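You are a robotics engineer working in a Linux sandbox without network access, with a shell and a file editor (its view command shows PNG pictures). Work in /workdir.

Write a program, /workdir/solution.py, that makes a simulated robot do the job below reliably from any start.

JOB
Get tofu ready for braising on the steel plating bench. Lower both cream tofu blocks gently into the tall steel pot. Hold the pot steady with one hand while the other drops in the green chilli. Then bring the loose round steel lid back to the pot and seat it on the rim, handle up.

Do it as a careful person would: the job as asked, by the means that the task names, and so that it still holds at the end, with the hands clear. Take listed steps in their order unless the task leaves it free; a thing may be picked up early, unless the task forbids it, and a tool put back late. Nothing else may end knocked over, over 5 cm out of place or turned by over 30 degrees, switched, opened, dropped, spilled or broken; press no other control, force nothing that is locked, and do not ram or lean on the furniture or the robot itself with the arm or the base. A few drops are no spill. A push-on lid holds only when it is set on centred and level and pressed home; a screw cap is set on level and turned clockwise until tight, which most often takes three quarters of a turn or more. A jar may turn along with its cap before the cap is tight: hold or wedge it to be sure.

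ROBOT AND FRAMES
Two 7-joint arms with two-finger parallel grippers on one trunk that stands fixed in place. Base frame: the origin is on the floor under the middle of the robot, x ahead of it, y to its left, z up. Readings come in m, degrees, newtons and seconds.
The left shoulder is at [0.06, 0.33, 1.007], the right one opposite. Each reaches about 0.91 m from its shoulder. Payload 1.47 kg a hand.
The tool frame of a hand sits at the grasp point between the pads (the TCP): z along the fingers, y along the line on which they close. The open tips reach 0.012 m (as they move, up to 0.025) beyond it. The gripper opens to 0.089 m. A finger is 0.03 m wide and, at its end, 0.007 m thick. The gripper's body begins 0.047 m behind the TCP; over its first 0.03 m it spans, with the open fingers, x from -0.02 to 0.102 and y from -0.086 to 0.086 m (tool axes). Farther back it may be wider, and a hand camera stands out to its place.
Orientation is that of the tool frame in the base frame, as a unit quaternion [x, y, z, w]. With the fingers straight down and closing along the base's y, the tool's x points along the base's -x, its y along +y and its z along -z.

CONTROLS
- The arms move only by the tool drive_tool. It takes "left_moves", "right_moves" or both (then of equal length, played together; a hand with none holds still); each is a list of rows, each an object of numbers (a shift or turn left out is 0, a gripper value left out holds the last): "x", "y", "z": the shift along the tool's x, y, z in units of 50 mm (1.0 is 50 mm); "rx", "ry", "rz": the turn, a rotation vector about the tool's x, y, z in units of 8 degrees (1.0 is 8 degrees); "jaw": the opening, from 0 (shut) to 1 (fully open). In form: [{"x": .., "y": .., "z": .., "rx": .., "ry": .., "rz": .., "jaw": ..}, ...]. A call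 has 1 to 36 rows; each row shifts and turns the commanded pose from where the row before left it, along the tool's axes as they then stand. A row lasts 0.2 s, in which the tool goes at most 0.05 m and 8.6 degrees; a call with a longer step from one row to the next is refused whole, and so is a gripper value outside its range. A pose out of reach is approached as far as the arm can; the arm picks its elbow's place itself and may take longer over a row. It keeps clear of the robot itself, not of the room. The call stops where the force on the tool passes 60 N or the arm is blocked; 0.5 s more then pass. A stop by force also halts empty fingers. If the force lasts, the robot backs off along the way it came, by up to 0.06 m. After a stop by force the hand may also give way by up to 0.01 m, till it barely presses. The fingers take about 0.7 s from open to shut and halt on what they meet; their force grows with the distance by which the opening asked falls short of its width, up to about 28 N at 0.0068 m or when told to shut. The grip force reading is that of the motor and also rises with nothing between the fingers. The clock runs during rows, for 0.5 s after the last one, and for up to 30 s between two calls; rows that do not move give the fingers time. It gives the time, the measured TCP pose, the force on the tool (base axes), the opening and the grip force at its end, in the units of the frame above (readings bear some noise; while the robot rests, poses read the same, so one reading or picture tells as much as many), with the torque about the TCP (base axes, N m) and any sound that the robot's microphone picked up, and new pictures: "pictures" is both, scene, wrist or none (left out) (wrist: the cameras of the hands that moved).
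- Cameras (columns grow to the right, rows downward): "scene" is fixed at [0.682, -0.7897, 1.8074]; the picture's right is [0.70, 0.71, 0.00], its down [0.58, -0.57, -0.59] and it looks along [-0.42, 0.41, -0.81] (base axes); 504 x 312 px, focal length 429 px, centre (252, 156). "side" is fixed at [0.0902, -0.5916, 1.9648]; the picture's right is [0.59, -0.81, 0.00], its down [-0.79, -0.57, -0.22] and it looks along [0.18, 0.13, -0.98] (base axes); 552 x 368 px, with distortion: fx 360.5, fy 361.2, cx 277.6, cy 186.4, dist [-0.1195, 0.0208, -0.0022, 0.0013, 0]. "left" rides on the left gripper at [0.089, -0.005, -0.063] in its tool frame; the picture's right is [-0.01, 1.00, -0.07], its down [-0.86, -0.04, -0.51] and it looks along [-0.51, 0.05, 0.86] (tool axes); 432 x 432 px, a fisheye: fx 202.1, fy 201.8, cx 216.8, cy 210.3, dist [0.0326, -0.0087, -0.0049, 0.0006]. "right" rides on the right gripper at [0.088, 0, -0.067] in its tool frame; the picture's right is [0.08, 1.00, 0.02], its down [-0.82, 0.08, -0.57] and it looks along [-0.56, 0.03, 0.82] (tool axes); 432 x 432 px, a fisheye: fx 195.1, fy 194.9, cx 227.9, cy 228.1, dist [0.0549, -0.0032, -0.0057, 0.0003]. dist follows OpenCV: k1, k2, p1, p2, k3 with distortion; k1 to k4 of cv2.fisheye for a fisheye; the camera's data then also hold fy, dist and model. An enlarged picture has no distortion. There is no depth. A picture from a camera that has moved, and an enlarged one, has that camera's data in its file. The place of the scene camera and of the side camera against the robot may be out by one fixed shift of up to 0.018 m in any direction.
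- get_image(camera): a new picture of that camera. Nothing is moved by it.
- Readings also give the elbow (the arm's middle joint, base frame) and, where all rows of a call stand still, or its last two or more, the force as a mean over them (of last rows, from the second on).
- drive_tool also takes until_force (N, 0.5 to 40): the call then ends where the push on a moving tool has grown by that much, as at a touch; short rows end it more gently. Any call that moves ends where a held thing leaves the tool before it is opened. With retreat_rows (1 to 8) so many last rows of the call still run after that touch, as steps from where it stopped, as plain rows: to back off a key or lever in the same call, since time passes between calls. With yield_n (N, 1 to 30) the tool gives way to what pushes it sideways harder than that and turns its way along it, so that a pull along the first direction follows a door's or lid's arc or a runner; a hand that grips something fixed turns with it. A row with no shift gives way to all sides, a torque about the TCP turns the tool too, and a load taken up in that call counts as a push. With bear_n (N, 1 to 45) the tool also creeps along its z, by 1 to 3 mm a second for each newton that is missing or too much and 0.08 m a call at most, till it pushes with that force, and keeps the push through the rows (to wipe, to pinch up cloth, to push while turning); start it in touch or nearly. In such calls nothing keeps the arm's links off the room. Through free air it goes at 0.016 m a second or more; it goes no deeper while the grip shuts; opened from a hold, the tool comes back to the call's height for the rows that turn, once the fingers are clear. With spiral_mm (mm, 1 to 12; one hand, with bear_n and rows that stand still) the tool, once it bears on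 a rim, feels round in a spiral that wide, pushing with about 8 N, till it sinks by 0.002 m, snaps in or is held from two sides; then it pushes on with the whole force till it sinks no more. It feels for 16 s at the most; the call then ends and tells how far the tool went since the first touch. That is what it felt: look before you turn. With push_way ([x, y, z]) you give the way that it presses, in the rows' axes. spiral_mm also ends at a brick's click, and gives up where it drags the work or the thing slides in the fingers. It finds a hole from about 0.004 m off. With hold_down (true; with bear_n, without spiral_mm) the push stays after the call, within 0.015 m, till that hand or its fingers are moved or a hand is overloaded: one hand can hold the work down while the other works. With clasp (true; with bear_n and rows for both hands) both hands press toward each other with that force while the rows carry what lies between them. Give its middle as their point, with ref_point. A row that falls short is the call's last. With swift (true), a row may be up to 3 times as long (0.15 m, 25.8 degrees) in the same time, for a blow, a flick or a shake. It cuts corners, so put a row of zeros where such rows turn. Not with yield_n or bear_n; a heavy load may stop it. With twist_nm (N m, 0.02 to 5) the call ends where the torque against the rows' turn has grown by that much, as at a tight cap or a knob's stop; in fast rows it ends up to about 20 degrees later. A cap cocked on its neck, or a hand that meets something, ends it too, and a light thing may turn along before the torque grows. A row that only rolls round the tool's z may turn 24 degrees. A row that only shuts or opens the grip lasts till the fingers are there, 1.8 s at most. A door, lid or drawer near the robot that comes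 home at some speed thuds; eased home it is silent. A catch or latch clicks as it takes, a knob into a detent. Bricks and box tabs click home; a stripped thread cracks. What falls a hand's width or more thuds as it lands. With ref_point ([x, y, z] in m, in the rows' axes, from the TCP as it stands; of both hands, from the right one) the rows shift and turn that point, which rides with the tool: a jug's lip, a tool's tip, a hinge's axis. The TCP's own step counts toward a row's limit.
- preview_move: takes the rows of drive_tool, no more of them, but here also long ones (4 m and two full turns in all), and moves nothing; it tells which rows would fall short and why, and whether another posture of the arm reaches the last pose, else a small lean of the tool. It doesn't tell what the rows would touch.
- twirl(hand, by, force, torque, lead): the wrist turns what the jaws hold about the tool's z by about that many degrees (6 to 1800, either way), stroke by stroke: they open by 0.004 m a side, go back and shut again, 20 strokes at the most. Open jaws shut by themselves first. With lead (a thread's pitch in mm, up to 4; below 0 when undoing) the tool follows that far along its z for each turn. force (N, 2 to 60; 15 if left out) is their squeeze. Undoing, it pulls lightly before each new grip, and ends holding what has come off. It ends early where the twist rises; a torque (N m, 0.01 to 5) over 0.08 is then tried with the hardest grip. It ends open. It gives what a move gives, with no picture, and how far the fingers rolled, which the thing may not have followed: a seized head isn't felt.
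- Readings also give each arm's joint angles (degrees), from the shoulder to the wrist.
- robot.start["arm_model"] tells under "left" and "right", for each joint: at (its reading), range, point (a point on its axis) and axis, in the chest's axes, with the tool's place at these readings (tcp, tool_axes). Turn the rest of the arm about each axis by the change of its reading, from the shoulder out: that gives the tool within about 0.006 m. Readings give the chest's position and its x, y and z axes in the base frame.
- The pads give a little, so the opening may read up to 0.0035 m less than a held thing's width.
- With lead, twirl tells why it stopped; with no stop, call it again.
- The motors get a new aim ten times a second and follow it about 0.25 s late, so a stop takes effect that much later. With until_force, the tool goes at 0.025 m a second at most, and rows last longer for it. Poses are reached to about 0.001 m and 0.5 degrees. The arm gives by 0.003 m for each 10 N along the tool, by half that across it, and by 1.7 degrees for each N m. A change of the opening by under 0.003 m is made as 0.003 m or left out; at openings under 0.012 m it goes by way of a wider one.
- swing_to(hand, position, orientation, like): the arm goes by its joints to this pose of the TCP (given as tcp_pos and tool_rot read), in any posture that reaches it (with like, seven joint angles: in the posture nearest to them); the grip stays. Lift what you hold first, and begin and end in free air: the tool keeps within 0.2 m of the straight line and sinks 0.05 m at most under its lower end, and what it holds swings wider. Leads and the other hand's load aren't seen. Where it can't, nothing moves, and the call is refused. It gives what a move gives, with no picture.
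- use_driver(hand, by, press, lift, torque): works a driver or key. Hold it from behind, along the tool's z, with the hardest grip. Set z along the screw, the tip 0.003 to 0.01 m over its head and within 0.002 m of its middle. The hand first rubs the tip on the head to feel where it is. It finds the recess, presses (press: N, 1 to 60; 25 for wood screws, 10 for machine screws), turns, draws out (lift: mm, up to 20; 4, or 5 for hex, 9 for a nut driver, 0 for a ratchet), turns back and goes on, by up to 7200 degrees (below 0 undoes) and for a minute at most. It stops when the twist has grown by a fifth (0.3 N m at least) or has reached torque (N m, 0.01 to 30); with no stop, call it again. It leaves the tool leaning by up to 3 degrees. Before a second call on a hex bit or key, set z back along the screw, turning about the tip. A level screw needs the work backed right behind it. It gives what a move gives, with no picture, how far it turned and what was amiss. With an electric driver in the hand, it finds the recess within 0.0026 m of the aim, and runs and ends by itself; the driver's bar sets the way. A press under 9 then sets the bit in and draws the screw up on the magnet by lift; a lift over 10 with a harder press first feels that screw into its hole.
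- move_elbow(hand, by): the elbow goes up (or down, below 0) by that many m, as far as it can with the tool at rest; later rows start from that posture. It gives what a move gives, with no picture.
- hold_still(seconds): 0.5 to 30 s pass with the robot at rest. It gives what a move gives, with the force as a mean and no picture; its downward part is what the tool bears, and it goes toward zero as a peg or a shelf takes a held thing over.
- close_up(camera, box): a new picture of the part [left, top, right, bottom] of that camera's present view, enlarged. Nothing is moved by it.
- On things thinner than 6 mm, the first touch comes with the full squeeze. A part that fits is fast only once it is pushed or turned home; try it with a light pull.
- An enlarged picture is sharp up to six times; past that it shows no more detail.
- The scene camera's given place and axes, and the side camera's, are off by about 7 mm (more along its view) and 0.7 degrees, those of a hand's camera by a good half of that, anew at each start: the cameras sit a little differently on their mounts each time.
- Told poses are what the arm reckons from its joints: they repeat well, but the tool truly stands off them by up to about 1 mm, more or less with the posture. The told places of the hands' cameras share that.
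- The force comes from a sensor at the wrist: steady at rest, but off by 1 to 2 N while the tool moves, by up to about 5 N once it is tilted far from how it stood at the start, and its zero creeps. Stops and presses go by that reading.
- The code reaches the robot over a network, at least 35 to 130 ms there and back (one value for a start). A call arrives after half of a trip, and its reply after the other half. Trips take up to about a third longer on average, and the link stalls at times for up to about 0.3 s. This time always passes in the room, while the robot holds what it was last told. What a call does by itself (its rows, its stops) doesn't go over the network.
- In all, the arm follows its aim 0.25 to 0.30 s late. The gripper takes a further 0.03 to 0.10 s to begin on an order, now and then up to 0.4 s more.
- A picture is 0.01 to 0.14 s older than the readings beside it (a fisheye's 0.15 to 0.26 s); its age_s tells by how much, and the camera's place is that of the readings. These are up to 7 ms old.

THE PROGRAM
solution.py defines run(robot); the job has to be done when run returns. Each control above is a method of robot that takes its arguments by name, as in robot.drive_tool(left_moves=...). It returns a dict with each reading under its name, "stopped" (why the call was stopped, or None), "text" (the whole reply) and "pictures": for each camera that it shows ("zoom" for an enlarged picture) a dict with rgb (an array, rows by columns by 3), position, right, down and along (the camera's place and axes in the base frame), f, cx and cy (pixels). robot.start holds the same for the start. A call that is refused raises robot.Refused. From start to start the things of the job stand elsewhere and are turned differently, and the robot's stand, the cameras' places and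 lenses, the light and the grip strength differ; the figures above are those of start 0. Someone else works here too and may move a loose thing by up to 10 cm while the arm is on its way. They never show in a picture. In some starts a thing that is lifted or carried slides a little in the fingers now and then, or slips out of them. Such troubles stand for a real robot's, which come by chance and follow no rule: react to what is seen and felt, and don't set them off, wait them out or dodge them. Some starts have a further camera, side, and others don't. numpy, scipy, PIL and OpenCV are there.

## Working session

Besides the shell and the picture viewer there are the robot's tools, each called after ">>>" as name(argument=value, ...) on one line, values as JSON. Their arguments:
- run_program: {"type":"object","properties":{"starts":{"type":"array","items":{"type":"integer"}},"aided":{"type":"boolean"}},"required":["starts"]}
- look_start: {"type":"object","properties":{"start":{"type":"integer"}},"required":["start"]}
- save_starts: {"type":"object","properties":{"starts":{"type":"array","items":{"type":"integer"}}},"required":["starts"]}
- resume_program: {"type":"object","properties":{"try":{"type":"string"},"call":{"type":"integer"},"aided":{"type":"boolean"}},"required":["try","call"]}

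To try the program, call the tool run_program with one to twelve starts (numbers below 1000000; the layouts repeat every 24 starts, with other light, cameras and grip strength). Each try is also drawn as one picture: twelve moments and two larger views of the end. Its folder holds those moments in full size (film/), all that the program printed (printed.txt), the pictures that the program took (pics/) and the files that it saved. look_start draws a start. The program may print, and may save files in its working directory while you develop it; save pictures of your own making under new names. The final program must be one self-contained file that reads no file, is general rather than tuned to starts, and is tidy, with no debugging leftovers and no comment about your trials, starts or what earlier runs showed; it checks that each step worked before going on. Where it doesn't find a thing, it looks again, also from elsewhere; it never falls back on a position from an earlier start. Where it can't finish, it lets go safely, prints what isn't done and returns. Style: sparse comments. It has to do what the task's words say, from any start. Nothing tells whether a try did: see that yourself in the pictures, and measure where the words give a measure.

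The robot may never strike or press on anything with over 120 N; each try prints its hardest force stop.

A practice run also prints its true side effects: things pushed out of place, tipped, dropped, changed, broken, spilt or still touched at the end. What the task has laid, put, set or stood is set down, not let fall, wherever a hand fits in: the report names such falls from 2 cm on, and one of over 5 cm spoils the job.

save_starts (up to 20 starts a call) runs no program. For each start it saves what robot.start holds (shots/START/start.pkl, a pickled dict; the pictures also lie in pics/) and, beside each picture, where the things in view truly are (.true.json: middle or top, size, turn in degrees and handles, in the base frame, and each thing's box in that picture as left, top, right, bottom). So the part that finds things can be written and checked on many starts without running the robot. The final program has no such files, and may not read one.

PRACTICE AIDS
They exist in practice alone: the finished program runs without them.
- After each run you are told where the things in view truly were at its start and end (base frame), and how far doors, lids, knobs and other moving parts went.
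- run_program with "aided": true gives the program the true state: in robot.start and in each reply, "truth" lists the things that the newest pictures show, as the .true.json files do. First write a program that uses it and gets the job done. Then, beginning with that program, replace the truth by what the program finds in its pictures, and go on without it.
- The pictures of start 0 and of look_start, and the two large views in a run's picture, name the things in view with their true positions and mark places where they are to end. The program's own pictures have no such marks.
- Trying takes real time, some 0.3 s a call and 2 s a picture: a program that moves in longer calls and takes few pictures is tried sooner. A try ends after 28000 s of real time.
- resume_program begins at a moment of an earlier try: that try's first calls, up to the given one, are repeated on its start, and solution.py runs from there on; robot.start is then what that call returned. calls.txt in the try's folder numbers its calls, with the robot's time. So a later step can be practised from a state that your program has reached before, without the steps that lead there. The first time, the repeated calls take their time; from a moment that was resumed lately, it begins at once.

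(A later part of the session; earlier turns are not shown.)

```bash
cd /workdir && ls src dev && wc -l src/*
```

```text
dev:
build.sh
common.py
e1.py
e10.py
e11.py
e12.py
e2.py
e3.py
e4.py
e5.py
e6.py
e7.py
e8.py
e9.py
hooks.py
kin0.py
lib0.py
m.sh
mock.py
mont.py
outline.py
show.py
showd.py
strip.sh
summ.py
t_cal.py
t_close.py
t_col.py
t_find.py
t_free.py
t_guess.py
t_kin.py
t_ortho.py
t_sizes.py
t_tongs.py
t_tongs2.py
t_tongs3.py
x_strip.py

src:
10_base.py
15_hand.py
20_view.py
30_things.py
40_find.py
50_arm.py
60_room.py
70_grips.py
72_tongs.py
74_tofu.py
90_run.py
  118 src/10_base.py
  136 src/15_hand.py
  166 src/20_view.py
  204 src/30_things.py
  160 src/40_find.py
  205 src/50_arm.py
  195 src/60_room.py
   73 src/70_grips.py
  118 src/72_tongs.py
  158 src/74_tofu.py
    5 src/90_run.py
 1538 total
```

```bash
cd /workdir && cat src/10_base.py src/15_hand.py src/20_view.py
```

```text
"""Tofu into the pot, the chilli in while the pot is held, the lid on top.

The hand is too wide to reach the pot's floor with a block that lies flat, so each
block is first stood on its end and then taken by its thin sides.
"""
import functools
import heapq
import itertools
from dataclasses import dataclass, replace

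import cv2
import numpy as np
from numpy.linalg import inv
from scipy import ndimage, optimize
from scipy.spatial.transform import Rotation

UP = np.array([0.0, 0.0, 1.0])


class Trouble(Exception):
    """A step went wrong in a way that a fresh look and another try may mend."""


class Dropped(Trouble):
    """What a hand held has left it."""


class Lost(Trouble):
    """A thing can't be seen anywhere near its last place."""


def norm(v):
    return np.sqrt(np.einsum("...i,...i", v, v))


def unit(v):
    return v / np.maximum(norm(v)[..., None], 1e-12)


def heading(yaw):
    a = np.radians(yaw)
    return np.stack([np.cos(a), np.sin(a), np.zeros_like(a)], axis=-1)


def azimuth(v):
    return np.degrees(np.arctan2(v[..., 1], v[..., 0]))


def wrap(angle, period=360):
    return (angle + period / 2) % period - period / 2


def at_height(p, z):
    return np.array([p[0], p[1], z])


def turn(rotvec):
    return Rotation.from_rotvec(rotvec).as_matrix()


def rotvec(R):
    return Rotation.from_matrix(R).as_rotvec()


def pointing_down(yaw, tilt=0.0, roll=0.0):
    """Tool axes with the camera's side toward yaw; a positive tilt lifts that side."""
    angles = np.stack(np.broadcast_arrays(yaw, np.negative(tilt), np.add(roll, 180)), -1)
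    return Rotation.from_euler("ZYX", angles, degrees=True).as_matrix()


def frame(p=(0, 0, 0), R=np.eye(3)):
    p = np.asarray(p, float)
    T = np.zeros(np.broadcast_shapes(p.shape[:-1], R.shape[:-2]) + (4, 4))
    T[..., :3, :3], T[..., :3, 3], T[..., 3, 3] = R, p, 1
    return T


def raised(T, by):
    return frame(by * UP) @ T


def carried(T, points):
    return points @ T[..., :3, :3].swapaxes(-1, -2) + T[..., None, :3, 3]


def xyz(x, y, z):
    return np.stack(np.broadcast_arrays(x, y, z), -1).astype(float)


def choices(*values):
    """Every combination, as one array for each list of values."""
    return [a.ravel() for a in np.meshgrid(*values, indexing="ij")]


def ranked(cost, penalty, batch=120):
    """(total, index) by rising cost plus penalty; penalties are worked out only as far as needed."""
    order, ready = [k for k in np.argsort(cost) if np.isfinite(cost[k])], []
    for start in range(0, len(order), batch):
        some = np.array(order[start:start + batch])
        while ready and ready[0][0] <= cost[some[0]] + 0.05:
            yield heapq.heappop(ready)
        for total, k in zip(cost[some] + penalty(some), some):
            if np.isfinite(total):
                heapq.heappush(ready, (total, k))
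    yield from sorted(ready)


def in_turn(*penalties):
    """The sum of penalties, each asked only about what the earlier ones let pass."""
    def total(some):
        sums = np.zeros(len(some))
        for penalty in penalties:
            open_ = np.isfinite(sums)
            if open_.any():
                sums[open_] += penalty(some[open_])
        return sums
    return total


# ---------------------------------------------------------------- the robot's shape

def tip_reach(gap):
    """How far the fingertips stand beyond the TCP at this opening."""
    return np.sqrt(0.055**2 - (gap / 2 - 0.009)**2) - 0.030


def hand_boxes(gap):
    """The hand as boxes in tool axes: pads, fingers, knuckles, body, then camera and fittings."""
    g, tip = gap / 2, tip_reach(gap)
    knuckle = 0.057 + 0.35 * gap
    boxes = []
    for side in (1, -1):
        for x, y, z in [(0.016, (g, g + 0.007), (tip - 0.042, tip)),
                        (0.010, (g, g + 0.015), (tip - 0.056, tip - 0.008)),
                        (0.014, (g, knuckle), (-0.090, tip - 0.050))]:
            y = sorted(side * np.array(y))
            boxes.append(([-x, y[0], z[0]], [x, y[1], z[1]]))
    boxes += [([-0.034, -0.054, -0.160], [0.034, 0.054, -0.048]),
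              ([0.072, -0.021, -0.108], [0.113, 0.021, -0.062]),
              ([0.034, -0.008, -0.142], [0.098, 0.008, -0.100]),
              ([-0.059, -0.022, -0.127], [-0.034, 0.022, -0.084]),
              ([-0.042, -0.057, -0.185], [0.042, 0.042, -0.160])]
    return np.array(boxes)


@functools.lru_cache(maxsize=None)
def hand_points(gap):
    points = []
    for low, high in hand_boxes(gap):
        counts = np.maximum(np.round((high - low) / (0.009 if high[2] > 0 else 0.022)).astype(int) + 1, 2)
        grid = np.stack(choices(*map(np.linspace, low, high, counts)), -1)
        points.append(grid[box_distance(grid, low, high) > -1e-6])
    return np.vstack(points)


def box_distance(points, low, high):
    d = np.maximum(low - points, points - high)
    return norm(np.maximum(d, 0)) + np.minimum(d.max(-1), 0)


class Chain:
    """An arm's joints, for many postures at once."""
    STRETCH = 0.649
    BALLS = np.array([0.045] * 3 + [0.05] * 2 + [0.055] * 6 + [0.07] * 7)

    def __init__(self, start, hand):
        model = start["arm_model"][hand]
        chest, axes = np.array(start["chest position"]), np.array(start["chest axes"])
        self.at, (self.low, self.high) = np.radians(model["at"]), np.radians(model["range"]).T
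        self.points, self.axes = chest + np.array(model["point"]) @ axes, unit(np.array(model["axis"]) @ axes)
        self.tool = frame(chest + np.array(model["tcp"]) @ axes, turn(rotvec((np.array(model["tool_axes"]) @ axes).T)))
        self.shoulder = self.points[0]
        self.outward = np.sign(self.shoulder[1])

    def forward(self, q):
        T, points, axes = np.tile(np.eye(4), (len(q), 1, 1)), [], []
        for point, axis, angle in zip(self.points, self.axes, (q - self.at).T):
            points.append(T[:, :3, :3] @ point + T[:, :3, 3])
            axes.append(T[:, :3, :3] @ axis)
            R = turn(np.outer(angle, axis))
            T = T @ frame(point - R @ point, R)
        return T @ self.tool, np.stack(points, 1), np.stack(axes, 1)

    def improve(self, q, poses, pull=0.0):
        """One step toward the poses; pull draws the elbow up. Also gives the miss before the step."""
        T, points, axes = self.forward(q)
        miss = np.c_[poses[:, :3, 3] - T[:, :3, 3], 0.25 * rotvec(poses[:, :3, :3] @ T[:, :3, :3].swapaxes(1, 2))]
        Jt = np.concatenate([np.cross(axes, T[:, None, :3, 3] - points), 0.25 * axes], axis=2)
        J, drift = Jt.swapaxes(1, 2), (-pull * q * [0, 0, 0.6, 0, 0.1, 0, 0])[..., None]
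        step = (drift + Jt @ np.linalg.solve(J @ Jt + 1e-4 * np.eye(6), miss[..., None] - J @ drift))[..., 0]
        return q + step * np.minimum(1, 0.4 / (np.abs(step).max(1, keepdims=True) + 1e-9)), norm(miss)

    def solve(self, poses):
        """Postures with the elbow up for these poses, and by how much each misses."""
        q = np.tile([0, 0.1, 0, 1.4, 0, 1.3, 0], (len(poses), 1))
        q[:, 0] = np.radians(azimuth(poses[:, :3, 3] - 0.25 * poses[:, :3, 2] - self.shoulder)) * self.axes[0, 2]
        T, _, axes = self.forward(q)
        q[:, 6] = (rotvec(poses[:, :3, :3] @ T[:, :3, :3].swapaxes(1, 2)) * axes[:, 6]).sum(1)
        for i in range(23):
            q, miss = self.improve(q, poses, i < 16)
            q[:, 6] = wrap(q[:, 6], 2 * np.pi)
        return q, miss

    def track(self, q, path):
        """The postures along a path that begins at q, or None if the arm can't follow it."""
        postures = [q[None]]
        for pose in path[:, None]:
            q = postures[-1]
            for _ in range(6):
                q, miss = self.improve(q, pose)
                if miss < 0.001:
                    break
            if miss > 0.001 or (q < self.low + 0.03).any() or (q > self.high - 0.03).any():
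                return None
            postures.append(q)
        return np.vstack(postures[1:])

    def strain(self, q, miss):
        """0 for an easy posture, more near a limit, infinite where the arm can't."""
        slack = np.degrees(np.minimum(q - self.low, self.high - q).min(1))
        spare = self.STRETCH - norm(self.forward(q)[1][:, 5] - self.shoulder)
        cramp = np.clip(np.abs(q[:, 4]) - 1.0, 0, None)
        return np.where(miss < 0.001, tight(slack, 4, 35) / 2 + tight(spare, 0.004, 0.04) / 2 + cramp, np.inf)

    def balls(self, q):
        """Centres of the balls that cover wrist, forearm, upper arm and column."""
        T, points, axes = self.forward(q)
        shoulder, elbow, wrist = points[:, 0], points[:, 3], points[:, 5]
        out = 0.04 * self.outward * axes[:, 5]
        centres = [T[:, :3, 3] - d * T[:, :3, 2] for d in (0.19, 0.23, 0.27)] + [wrist, wrist + out]
        centres += [elbow + t * (wrist - elbow) + side for t in (0.25, 0.5, 0.75) for side in (0, out)]
        centres += [shoulder + t * (elbow - shoulder) for t in (0.33, 0.66, 1)]
        centres += [shoulder + s * 0.03 * axes[:, 1] for s in (1, -1)] + [shoulder - d * UP for d in (0.08, 0.16)]
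        return np.stack(centres, 1)


def tight(room, least, ample):
    """A penalty that is 0 with ample room, 2 with the least that will do, and infinite below that."""
    return np.where(room >= least, 2 * np.clip((ample - room) / (ample - least), 0, 1)**2, np.inf)


@dataclass
class ArmShape:
    """An arm as an obstacle for the other one, with the margin that the robot keeps."""
    pose: np.ndarray
    gap: float
    centres: np.ndarray

    def distance(self, points):
        local = carried(inv(self.pose), points)
        parts = [box_distance(local, low, high) for low, high in hand_boxes(self.gap)]
        parts += [norm(points - centre) - radius for centre, radius in zip(self.centres, Chain.BALLS)]
        return np.min(parts, axis=0) - 0.015


# ---------------------------------------------------------------- pictures

def structure(image, blur):
    gx = cv2.Sobel(image, cv2.CV_32F, 1, 0, scale=1 / 8)
    gy = cv2.Sobel(image, cv2.CV_32F, 0, 1, scale=1 / 8)
    return cv2.GaussianBlur(np.dstack([(gx * gx).mean(2), (gx * gy).mean(2), (gy * gy).mean(2)]), (0, 0), blur)


class View:
    """One picture with its camera. For a hand camera, tool is the TCP's pose."""

    def __init__(self, picture, tool=None, gap=0.089, load=None):
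        self.rgb = np.ascontiguousarray(picture["rgb"])
        self.model = picture.get("model", "pinhole")
        self.dist = np.array(picture.get("dist", np.zeros(5)), float)
        self.f = np.array([picture["f"], picture.get("fy", picture["f"])], float)
        self.c = np.array([picture["cx"], picture["cy"]], float) - 0.5
        axes = np.column_stack([picture[k] for k in ("right", "down", "along")])
        self.told = np.array(picture["position"], float), turn(rotvec(axes))
        self.position, self.axes = self.told
        self.tool = tool
        self.clear = self._clear_part(gap, load)
        self.tone = np.sqrt(cv2.GaussianBlur(self.rgb.astype(np.float32), (0, 0), 0.6) / 255 + 0.01)
        self.tensor = structure(self.tone, 0.7)
        self.grain = 2 * np.percentile((self.tensor[..., 0] + self.tensor[..., 2])[self.clear > 0], 35) + 1e-5
        self.tints = self._tints()

    def _tints(self):
        """How cream, green, red and light each pixel is, with the camera's colour cast taken out."""
        grey = self.tone.mean(2)
        neutral = (self.clear > 0) & (grey >= np.median(grey[self.clear > 0]))
        white = np.median(self.tone[neutral] / grey[neutral, None], axis=0)
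        r, g, b = np.moveaxis(np.log((self.tone / white)**2 + 0.06), 2, 0)
        cream = np.interp((r + g) / 2 - b, [-0.05, 0.13, 0.22, 0.32], [-0.6, 1.6, 1.6, 0])
        cream *= np.clip((grey - 0.6) / 0.12, 0, 1) * (np.abs(r - g) < 0.15)
        green = np.clip((g - np.maximum(r, b) - 0.06) / 0.2, 0, 1)
        red = np.clip((r - np.maximum(g, b) - 0.12 - np.abs(g - b)) / 0.35, 0, 1)
        return np.dstack([cream, green, red, grey / np.median(grey[neutral])]).astype(np.float32)

    def correct(self, mount):
        """Applies the error of the camera's mount: a shift and a turn in tool axes."""
        if self.tool is not None:
            R = self.tool[:3, :3]
            self.position = self.told[0] + R @ mount[:3]
            self.axes = turn(R @ mount[3:]) @ self.told[1]
        return self

    def project(self, points):
        q = (points - self.position) @ self.axes
        r = np.maximum(np.hypot(q[..., 0], q[..., 1]), 1e-9)
        angle = np.arctan2(r, q[..., 2])
        if self.model == "fisheye":
            t = np.minimum(angle, 1.45)
            k = self.dist
            xy = q[..., :2] * (t * (1 + t**2 * (k[0] + t**2 * (k[1] + t**2 * (k[2] + t**2 * k[3])))) / r)[..., None]
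        else:
            xy = q[..., :2] * (np.tan(np.minimum(angle, 1.2)) / r)[..., None]
            k1, k2, p1, p2 = self.dist[:4]
            x, y = xy[..., 0], xy[..., 1]
            rr = x * x + y * y
            k = 1 + rr * (k1 + rr * k2)
            xy = np.stack([x * k + 2 * p1 * x * y + p2 * (rr + 2 * x * x),
                           y * k + 2 * p2 * x * y + p1 * (rr + 2 * y * y)], axis=-1)
        return xy * self.f + self.c

    def bearings(self, pixels):
        """Unit rays through pixels, in the camera's axes."""
        xy = ((np.asarray(pixels, float) - self.c) / self.f).reshape(-1, 1, 2)
        if self.model == "fisheye":
            xy = cv2.fisheye.undistortPoints(xy, np.eye(3), self.dist[:4])
        else:
            xy = cv2.undistortPoints(xy, np.eye(3), self.dist)
        return unit(np.c_[xy[:, 0], np.ones(len(xy))])

    @staticmethod
    def sample(image, pixels):
        grid = pixels.reshape(-1, *pixels.shape[-2:]).astype(np.float32)
        return cv2.remap(image, grid, None, cv2.INTER_LINEAR).reshape(pixels.shape[:-1] + image.shape[2:])

    def sees(self, points, pot=None, pixels=None):
        seen = self.sample(self.clear, self.project(points) if pixels is None else pixels) > 0.99
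        return seen if pot is None else seen & ~pot.hides(self.position, points)

    def edges(self, points, tangents, power=1.0, pot=None):
        """How well an edge in the picture runs along each tangent, and whether it is in view."""
        pixels = self.project(points)
        t = unit(self.project(points + 0.001 * tangents) - pixels)
        J = self.sample(self.tensor, pixels) / self.grain
        total = J[..., 0] + J[..., 2]
        along = J[..., 0] * t[..., 0]**2 + 2 * J[..., 1] * t[..., 0] * t[..., 1] + J[..., 2] * t[..., 1]**2
        seen = self.sees(points, pot, pixels)
        return seen * (total - 2 * along) / (total + 2)**power, seen

    def from_above(self, grid, pot=None):
        """For a level grid of points: the edges' way (two layers), their strength, the tints, and what is seen."""
        pixels = self.project(grid).astype(np.float32)
        J = self.sample(self.tensor, pixels) / np.float32(self.grain)
        a, b = np.gradient(pixels, axis=(0, 1))

        def form(u, v):
            return (J[..., 0] * u[..., 0] * v[..., 0] + J[..., 2] * u[..., 1] * v[..., 1]
                    + J[..., 1] * (u[..., 0] * v[..., 1] + u[..., 1] * v[..., 0]))

        xx, xy, yy = form(a, a), form(a, b), form(b, b)
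        total = J[..., 0] + J[..., 2]
        strength = total / (total + 2)
        k = strength / (xx + yy + 1e-9)
        sharp = np.minimum(np.sqrt(np.abs(a[..., 0] * b[..., 1] - a[..., 1] * b[..., 0])), 1.2)
        layers = np.dstack([k * (yy - xx), -2 * k * xy, total / (total + 8), self.sample(self.tints, pixels)])
        return layers, self.sees(grid, pot, pixels) * sharp**2

    def _clear_part(self, gap, load):
        """1 where the picture shows the room rather than the hand, its load or the lens's border."""
        h, w = self.rgb.shape[:2]
        clear = np.zeros((h, w), np.float32)
        clear[2:-2, 2:-2] = 1
        if self.model == "fisheye":
            v, u = np.mgrid[:h, :w]
            clear[np.hypot(u - self.c[0], v - self.c[1]) > 0.46 * w] = 0
        if self.tool is not None:
            parts = [np.stack(choices(*np.linspace(low - 0.005, high + 0.005, 5).T), -1) for low, high in hand_boxes(gap)[:7]]
            for part in parts + ([] if load is None else [load]):
                cv2.fillConvexPoly(clear, cv2.convexHull(self.project(carried(self.tool, part)).astype(np.int32)), 0)
        return clear


def calibrate(views):
    """The error of a hand camera's mount, from features that several views share."""
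    sift = cv2.SIFT_create(contrastThreshold=0.012)
    found = []
    for view in views:
        grey = cv2.cvtColor(view.rgb, cv2.COLOR_RGB2GRAY)
        keys, marks = sift.detectAndCompute(grey, (view.clear * 255).astype(np.uint8))
        if len(keys) > 10:
            pixels = np.array([k.pt for k in keys]) - 0.25
            found.append((view, view.bearings(pixels) @ view.told[1].T @ view.tool[:3, :3], marks))
    pairs = []
    for (a, rays_a, marks_a), (b, rays_b, marks_b) in itertools.combinations(found, 2):
        matches = cv2.BFMatcher().knnMatch(marks_a, marks_b, k=2)
        good = [(m.queryIdx, m.trainIdx) for m, n in matches if m.distance < 0.78 * n.distance]
        if good and norm(a.told[0] - b.told[0]) > 0.05:
            i, j = np.array(good).T
            pairs.append((a, b, rays_a[i], rays_b[j]))

    def misses(mount):
        Q = turn(mount[3:])
        out = []
        for a, b, rays_a, rays_b in pairs:
            A, B = a.tool[:3, :3], b.tool[:3, :3]
            u, v = rays_a @ (A @ Q).T, rays_b @ (B @ Q).T
            base = unit(b.told[0] - a.told[0] + (B - A) @ mount[:3])
            across = np.cross(u, base)
            out.append((across * v).sum(1) / np.hypot(norm(across), norm(np.cross(v, base))))
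        return np.concatenate(out)

    mount = np.zeros(6)
    if not pairs:
        return mount
    prior = np.array([0.004] * 3 + [0.008] * 3)
    for scale in (0.012, 0.005, 0.002):
        keep = np.abs(misses(mount)) < 4 * scale
        mount = optimize.least_squares(lambda m: np.r_[misses(m)[keep] / scale, m / prior], mount,
                                       loss="cauchy", x_scale=prior).x
    return mount
```

```bash
cd /workdir && cat src/30_things.py src/40_find.py
```

```text
# ---------------------------------------------------------------- the things

BUSY, CREAM, GREEN, RED, LIGHT = range(2, 7)


def line(a, b, step=0.004):
    """Points along a line, each with the line's direction."""
    a, b = np.array(a, float), np.array(b, float)
    n = max(2, round(norm(b - a) / step))
    return np.c_[a + np.outer((np.arange(n) + 0.5) / n, b - a), np.tile(unit(b - a), (n, 1))]


def circle(radius, z, n=72):
    angles = np.arange(n) * 360 / n
    return np.c_[radius * heading(angles) + z * UP, heading(angles + 90)]


def rectangle(x, y, z):
    corners = [(x, y, z), (-x, y, z), (-x, -y, z), (x, -y, z)]
    return np.vstack([line(corners[i - 1], corners[i]) for i in range(4)])


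def rod_distance(points, a, b):
    a, b = np.asarray(a), np.asarray(b)
    t = np.clip((points - a) @ (b - a) / ((b - a) @ (b - a)), 0, 1)
    return norm(points - a - t[..., None] * (b - a))


@dataclass(eq=False)
class Thing:
    """Something that stands on foot. Its outline and patches (layer, weight, points) say how it looks."""
    foot: np.ndarray = None
    yaw: float = 0.0
    scale: float = 1.0
    PERIOD, TURN_STEP = 180, 10

    @property
    def axes(self):
        return turn(np.radians(self.yaw) * UP)

    @property
    def pose(self):
        return frame(self.foot, self.axes)

    def place(self, local):
        return self.foot + self.scale * np.asarray(local) @ self.axes.T

    def local(self, points):
        return (points - self.foot) @ self.axes / self.scale

    def distance(self, points):
        return self.shape(self.local(points)) * self.scale

    def body(self):
        """Points that stand for the thing while it is carried."""
        top = self.outline()[::3, :3]
        return self.place(np.vstack([top, top * [1, 1, 0]]))

    def kinds(self):
        return [self]

    def parts(self):
        """Pieces of the outline that each have to show."""
        return [self.outline()]


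class Pot(Thing):
    NAME, SURE = "pot", 0.38
    RADIUS, BORE, HEIGHT, FLOOR = 0.078, 0.0745, 0.18, 0.006
    EAR = np.array([0.118, 0.040, 0.145])

    @property
    def rim(self):
        return self.place(self.HEIGHT * UP)

    def outline(self):
        x, y, z = self.EAR
        parts = [circle(0.073, self.HEIGHT), circle(0.080, self.HEIGHT)]
        for s, d in itertools.product((1, -1), (0.0045, -0.0045)):
            parts += [line((s * x + d, -y, z), (s * x + d, y, z), 0.006)]
            parts += [line((s * 0.085, k * y + d, z), (s * x, k * y + d, z), 0.006) for k in (1, -1)]
        return np.vstack(parts)

    def patches(self):
        return []

    def shape(self, q):
        r = np.hypot(q[..., 0], q[..., 1])
        return np.minimum(box_distance(np.stack([r, q[..., 2]], -1), [-1, 0], [self.RADIUS + 0.002, self.HEIGHT]),
                          box_distance(np.abs(q), -1, self.EAR + 0.005))

    def hides(self, eye, points):
        """Whether the pot stands between the eye and points outside it."""
        a, d = points[..., :2] - self.foot[:2], eye[:2] - points[..., :2]
        top = (self.rim[2] - points[..., 2]) / np.maximum(eye[2] - points[..., 2], 1e-6)
        t = np.clip(-(a * d).sum(-1) / ((d * d).sum(-1) + 1e-12), 0, np.clip(top, 0, 1))
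        ear = (self.foot[2] + self.EAR[2] - points[..., 2:]) / np.maximum(eye[2] - points[..., 2:], 1e-6)
        at_ear = np.abs((a + ear * d) @ self.axes[:2, :2]) < self.EAR[:2] + 0.012
        return (norm(a + t[..., None] * d) < self.RADIUS + 0.008) | at_ear.all(-1)


class OpenPot(Pot):
    """The pot as its wall and wire handles, for hands that work in it or on it."""

    def shape(self, q):
        q, r = np.abs(q), np.hypot(q[..., 0], q[..., 1])
        wire = np.minimum(rod_distance(q, self.EAR * [1, 0, 1], self.EAR), rod_distance(q, self.EAR * [0.6, 1, 1], self.EAR))
        return np.minimum(box_distance(np.stack([r, q[..., 2]], -1), [self.BORE, 0], [self.RADIUS, self.HEIGHT]), wire - 0.005)


class Lid(Thing):
    NAME, SURE = "lid", 0.5
    RADIUS, BAR, BAR_HEIGHT = 0.082, 0.040, 0.035

    def parts(self):
        bar = [line((-self.BAR, y, self.BAR_HEIGHT), (self.BAR, y, self.BAR_HEIGHT), 0.0025) for y in (0.004, -0.004)]
        return [circle(self.RADIUS, 0.003), np.vstack(bar)]

    def outline(self):
        return np.vstack(self.parts())

    def patches(self):
        return [(BUSY, -0.4, circle(0.066, 0.003, 24))]

    def shape(self, q):
        r = np.hypot(q[..., 0], q[..., 1])
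        return np.minimum(box_distance(np.stack([r, q[..., 2]], -1), [-1, -1], [self.RADIUS, 0.005]),
                          box_distance(np.abs(q), -1, [self.BAR + 0.005, 0.005, self.BAR_HEIGHT + 0.005]))


@dataclass(eq=False)
class Block(Thing):
    NAME, SURE = "tofu block", 0.8
    FLAT, ON_EDGE, ON_END = (0.068, 0.048, 0.030), (0.068, 0.030, 0.048), (0.048, 0.030, 0.068)
    size: tuple = FLAT

    @property
    def middle(self):
        return self.place(self.size[2] / 2 * UP)

    def kinds(self):
        return [replace(self, size=size) for size in (self.FLAT, self.ON_EDGE, self.ON_END)]

    def outline(self):
        x, y, z = self.size
        return rectangle(x / 2, y / 2, z)

    def patches(self):
        x, y, z = self.size
        inside = np.vstack([rectangle(x / 2 - d, y / 2 - d, z) for d in (0.007, 0.012)])
        return [(CREAM, 0.4, inside), (CREAM, -0.3, rectangle(x / 2 + 0.02, y / 2 + 0.02, z / 2)), (BUSY, -0.6, inside)]

    def shape(self, q):
        x, y, z = self.size
        return box_distance(q, [-x / 2, -y / 2, 0], [x / 2, y / 2, z])


class Chilli(Thing):
    """Its stalk points along x."""
    NAME, SURE, PERIOD = "chilli", 1.05, 360
    LENGTH, RADIUS = 0.123, 0.009
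    PROFILE = np.array([(-0.056, 0.002), (-0.030, 0.0055), (0.0, 0.0075), (0.025, 0.0085), (0.044, 0.007)])

    def outline(self):
        return np.vstack([line((a[0], s * a[1], self.RADIUS), (b[0], s * b[1], self.RADIUS))
                          for a, b in zip(self.PROFILE, self.PROFILE[1:]) for s in (1, -1)])

    def patches(self):
        z = self.RADIUS
        inside = np.vstack([line((-0.058, 0, z), (0.058, 0, z)), self.outline() * [1, 0.5, 1, 1, 1, 1]])
        around = self.outline()
        around[:, 1] += 0.006 * np.sign(around[:, 1])
        ends = [line((s * 0.066, 0, z), (s * 0.078, 0, z), 0.002) for s in (1, -1)]
        return [(GREEN, 1.0, inside), (GREEN, -1.0, np.vstack([around] + ends))]

    def shape(self, q):
        return rod_distance(q, (-0.054, 0, self.RADIUS), (0.054, 0, self.RADIUS)) - self.RADIUS


class Tongs(Thing):
    """Its foot is under the hinge, and the arms open along x."""
    NAME, SURE, PERIOD, TURN_STEP = "tongs", 0.92, 360, 3
    LENGTH, MIDDLE = 0.272, 0.015

    @classmethod
    def arm(cls, x, side, out=0.0):
        return xyz(x, side * (0.0047 + 0.110 * x + out), cls.MIDDLE)

    def outline(self):
        return np.vstack([line(self.arm(0.03, s, d), self.arm(0.26, s, d), 0.008)
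                          for s in (1, -1) for d in (0.004, -0.004)])

    def patches(self):
        def along(spans, out=0.0):
            return np.vstack([line(self.arm(a, s, out), self.arm(b, s, out)) for s in (1, -1) for a, b in spans])
        return [(RED, 1.0, along([(0.028, 0.17), (0.22, 0.264)])), (RED, -0.8, along([(0.03, 0.26)], 0.018)),
                (RED, -0.3, along([(0.175, 0.214), (0.272, 0.29)]))]

    def shape(self, q):
        across = np.abs(q[..., 1]) - 0.0047 - 0.110 * np.clip(q[..., 0], 0, self.LENGTH)
        return box_distance(np.stack([q[..., 0], across, q[..., 2]], -1),
                            [-0.025, -0.003, 0], [self.LENGTH, 0.003, 2 * self.MIDDLE])


# ---------------------------------------------------------------- finding things

def level_grid(centre, half, step):
    g = np.arange(-round(half / step), round(half / step) + 1) * step
    return centre + np.stack(np.meshgrid(g, g, [0.0], indexing="ij"), -1)[:, :, 0]


def seen_from_above(views, grid, pot):
    layers, seen = 0, 0
    for view in views:
        more, weight = view.from_above(grid, pot)
        layers, seen = layers + more * weight[..., None], seen + weight
    return (layers / (seen[..., None] + 0.1)).astype(np.float32), seen


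def search(kind, views, centre, half, pot=None, count=4, step=0.003):
    """The likeliest places of a thing that stands at centre's height, within half of it."""
    outline, patches = kind.outline(), kind.patches()
    marks = np.vstack([outline] + [points for _, _, points in patches])[:, :3]
    reach = int(norm(marks[:, :2]).max() / step) + 2
    grid = level_grid(centre, half + reach * step, step)
    heights, level = np.unique(marks[:, 2].round(3), return_inverse=True)
    fields = [cv2.GaussianBlur(seen_from_above(views, grid + z * UP, pot)[0], (0, 0), 0.6) for z in heights]
    best, best_yaw = np.full(grid.shape[:2], -9.0), np.zeros(grid.shape[:2])
    for yaw in np.arange(0, kind.PERIOD, kind.TURN_STEP):
        way = 2 * (np.arctan2(outline[:, 4], outline[:, 3]) + np.radians(yaw))
        weights = [np.c_[np.cos(way), np.sin(way), np.zeros((len(way), 4))] / len(way)]
        weights += [np.tile(np.eye(6)[layer] * w / len(points), (len(points), 1)) for layer, w, points in patches]
        cells = np.round(marks @ turn(np.radians(yaw) * UP).T / step).astype(int) + reach
        kernels = np.zeros((len(heights), 2 * reach + 1, 2 * reach + 1, 6), np.float32)
        np.add.at(kernels, (level, cells[:, 0], cells[:, 1]), np.vstack(weights))
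        score = sum(cv2.filter2D(field[..., k], -1, kernel[..., k]) for field, kernel in zip(fields, kernels)
                    for k in range(6) if kernel[..., k].any())
        best_yaw[score > best] = yaw
        best = np.maximum(best, score)
    peak = best == ndimage.maximum_filter(best, round(0.05 / step))
    i, j = np.nonzero(peak & (np.abs(grid - centre).max(-1) <= half))
    order = np.argsort(-best[i, j])[:count]
    return [replace(kind, foot=grid[i[k], j[k]], yaw=best_yaw[i[k], j[k]]) for k in order]


def likeness(kind, poses, views, pot=None, power=1.0):
    """How well the pictures bear out each pose (x, y, z, yaw, scale) of a thing."""
    R = turn(np.radians(poses[:, 3:4]) * UP).transpose(0, 2, 1)

    def placed(marks):
        return poses[:, None, :3] + poses[:, 4, None, None] * (marks[:, :3] @ R)

    def mean(results):
        return (sum(w * value.mean(1) for w, (value, _) in zip(trust, results))
                / (sum(w * (0.8 * seen.mean(1) + 0.2 * seen.any()) for w, (_, seen) in zip(trust, results)) + 0.05))

    def patch(view, layer, points):
        pixels = view.project(points)
        seen = view.sees(points, pot, pixels)
        if layer == BUSY:
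            total = view.sample(view.tensor, pixels)[..., ::2].sum(-1) / view.grain
            return seen * total / (total + 8), seen
        return seen * view.sample(view.tints, pixels)[..., layer - CREAM], seen

    trust = [min(view.f[0] / norm(view.position - poses[0, :3]) / 400, 2)**2 for view in views]
    parts = []
    for part in kind.parts():
        points, tangents = placed(part), part[:, 3:] @ R
        parts.append(mean([view.edges(points, tangents, power, pot) for view in views]))
    score = (np.mean(parts, axis=0) + np.min(parts, axis=0)) / 2
    for layer, weight, marks in kind.patches():
        points = placed(marks)
        score = score + weight * mean([patch(view, layer, points) for view in views])
    return score


def fit(thing, views, pot=None, shift=0.003, rise=0.0, grow=0.0):
    """The thing moved to where it suits the pictures best, and how well it does."""
    rng = np.random.default_rng(0)
    pose, spread = np.r_[thing.foot, thing.yaw, thing.scale], np.array([shift, shift, rise, thing.TURN_STEP / 2, grow])
    for power in np.linspace(1.0, 0.7, 8):
        poses = pose + spread * rng.standard_normal((60, 5))
        poses[0] = pose
        best = poses[np.argsort(-likeness(thing, poses, views, pot, power))[:10]]
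        spread = 0.3 * spread + 0.7 * np.sqrt(((best - pose)**2).mean(0))
        pose = best.mean(0)
    return replace(thing, foot=pose[:3], yaw=pose[3], scale=pose[4]), likeness(thing, pose[None], views, pot)[0]


def find(thing, views, centre, half, pot=None, count=3, rise=0.0):
    """Fitted candidates with their scores, the best first, one for each place."""
    step = 0.002 if half < 0.2 else 0.004 if isinstance(thing, Tongs) else 0.003
    found = [fit(guess, views, pot, rise=rise) for kind in thing.kinds()
             for guess in search(kind, views, centre, half, pot, count, step)]
    kept = []
    for candidate, score in sorted(found, key=lambda pair: -pair[1]):
        if all(norm(candidate.foot - other.foot) > 0.028 for other, _ in kept):
            kept.append((candidate, score))
    return kept


def pot_guesses(views):
    """Where the pot may stand, from pictures whose cameras are only roughly known."""
    guesses = []
    for view in views:
        for z in np.arange(0.74, 0.91, 0.04):
            for thing in search(Pot(), [view], np.array([0.35, 0, z]), 0.8, count=1, step=0.005):
                guesses.append(fit(thing, [view], rise=0.015, shift=0.005))
    feet = np.array([pot.foot for pot, _ in guesses])
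    scores = np.array([score for _, score in guesses])
    support = np.exp(-(norm(feet[:, None] - feet) / 0.08)**2) @ scores**4
    chosen = []
    for k in np.argsort(-support * scores):
        if all(norm(feet[k, :2] - pot.foot[:2]) > 0.15 for pot in chosen):
            chosen.append(guesses[k][0])
    return chosen


class Bench:
    """The top's height, its front edge, and where other things stand on it."""
    HALF, STEP, CLUTTER_HEIGHT = 0.72, 0.004, 0.13

    def __init__(self, views, pot, lid, things):
        self.height = pot.foot[2]
        self.grid = level_grid(pot.foot, self.HALF, self.STEP)
        layers, seen = seen_from_above(views, self.grid, pot)
        self.inward, self.edge = self._front_edge(layers, pot)
        behind = self.grid @ self.inward > self.edge
        busy = layers[..., BUSY]
        plain = (busy < np.percentile(busy[behind & (seen > 0.3)], 15) + 0.17) & (layers[..., LIGHT] * (seen + 0.1) > 0.55 * seen)
        known = np.min([thing.distance(self.grid) for thing in things + [pot]], axis=0) < 0.025
        known |= ndimage.binary_dilation(seen < 0.5, iterations=2) & (norm(self.grid - pot.foot) < 0.2)
        labels, _ = ndimage.label(ndimage.binary_opening(behind & (plain | known), iterations=3))
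        middle = len(labels) // 2
        free = (labels == labels[middle, middle]) | (behind & (lid.distance(self.grid) < 0.02))
        holes, n = ndimage.label(~free)
        free |= (np.bincount(holes.ravel(), minlength=n + 1) * self.STEP**2 < 0.0012)[holes]
        clutter = ndimage.binary_opening(~free & behind, iterations=4)
        self._room = self.STEP * ndimage.distance_transform_edt(free)
        self._clutter = self.STEP * (ndimage.distance_transform_edt(~clutter) - ndimage.distance_transform_edt(clutter))

    def _front_edge(self, layers, pot):
        best = (-np.inf,)
        facing = azimuth(pot.foot)
        for yaw in np.arange(facing - 80, facing + 80, 0.5):
            way = np.radians(2 * (yaw + 90))
            agree = layers[..., 0] * np.cos(way) + layers[..., 1] * np.sin(way)
            votes, bins = np.histogram((pot.foot - self.grid) @ heading(yaw), 60, (0.03, 0.39), weights=agree)
            best = max(best, (votes.max(), yaw, bins[votes.argmax()] + 0.003))
        return heading(best[1]), pot.foot @ heading(best[1]) - best[2]

    def _read(self, table, points):
        cells = np.clip(np.round((points - self.grid[0, 0]) / self.STEP).astype(int), 0, len(table) - 1)
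        return table[cells[..., 0], cells[..., 1]]

    def room(self, points):
        """How far the free top reaches around each point."""
        return self._read(self._room, points)

    def distance(self, points):
        aside, above = self._read(self._clutter, points), points[..., 2] - self.height - self.CLUTTER_HEIGHT
        return np.hypot(np.maximum(aside, 0), np.maximum(above, 0)) + np.minimum(np.maximum(aside, above), 0)
```

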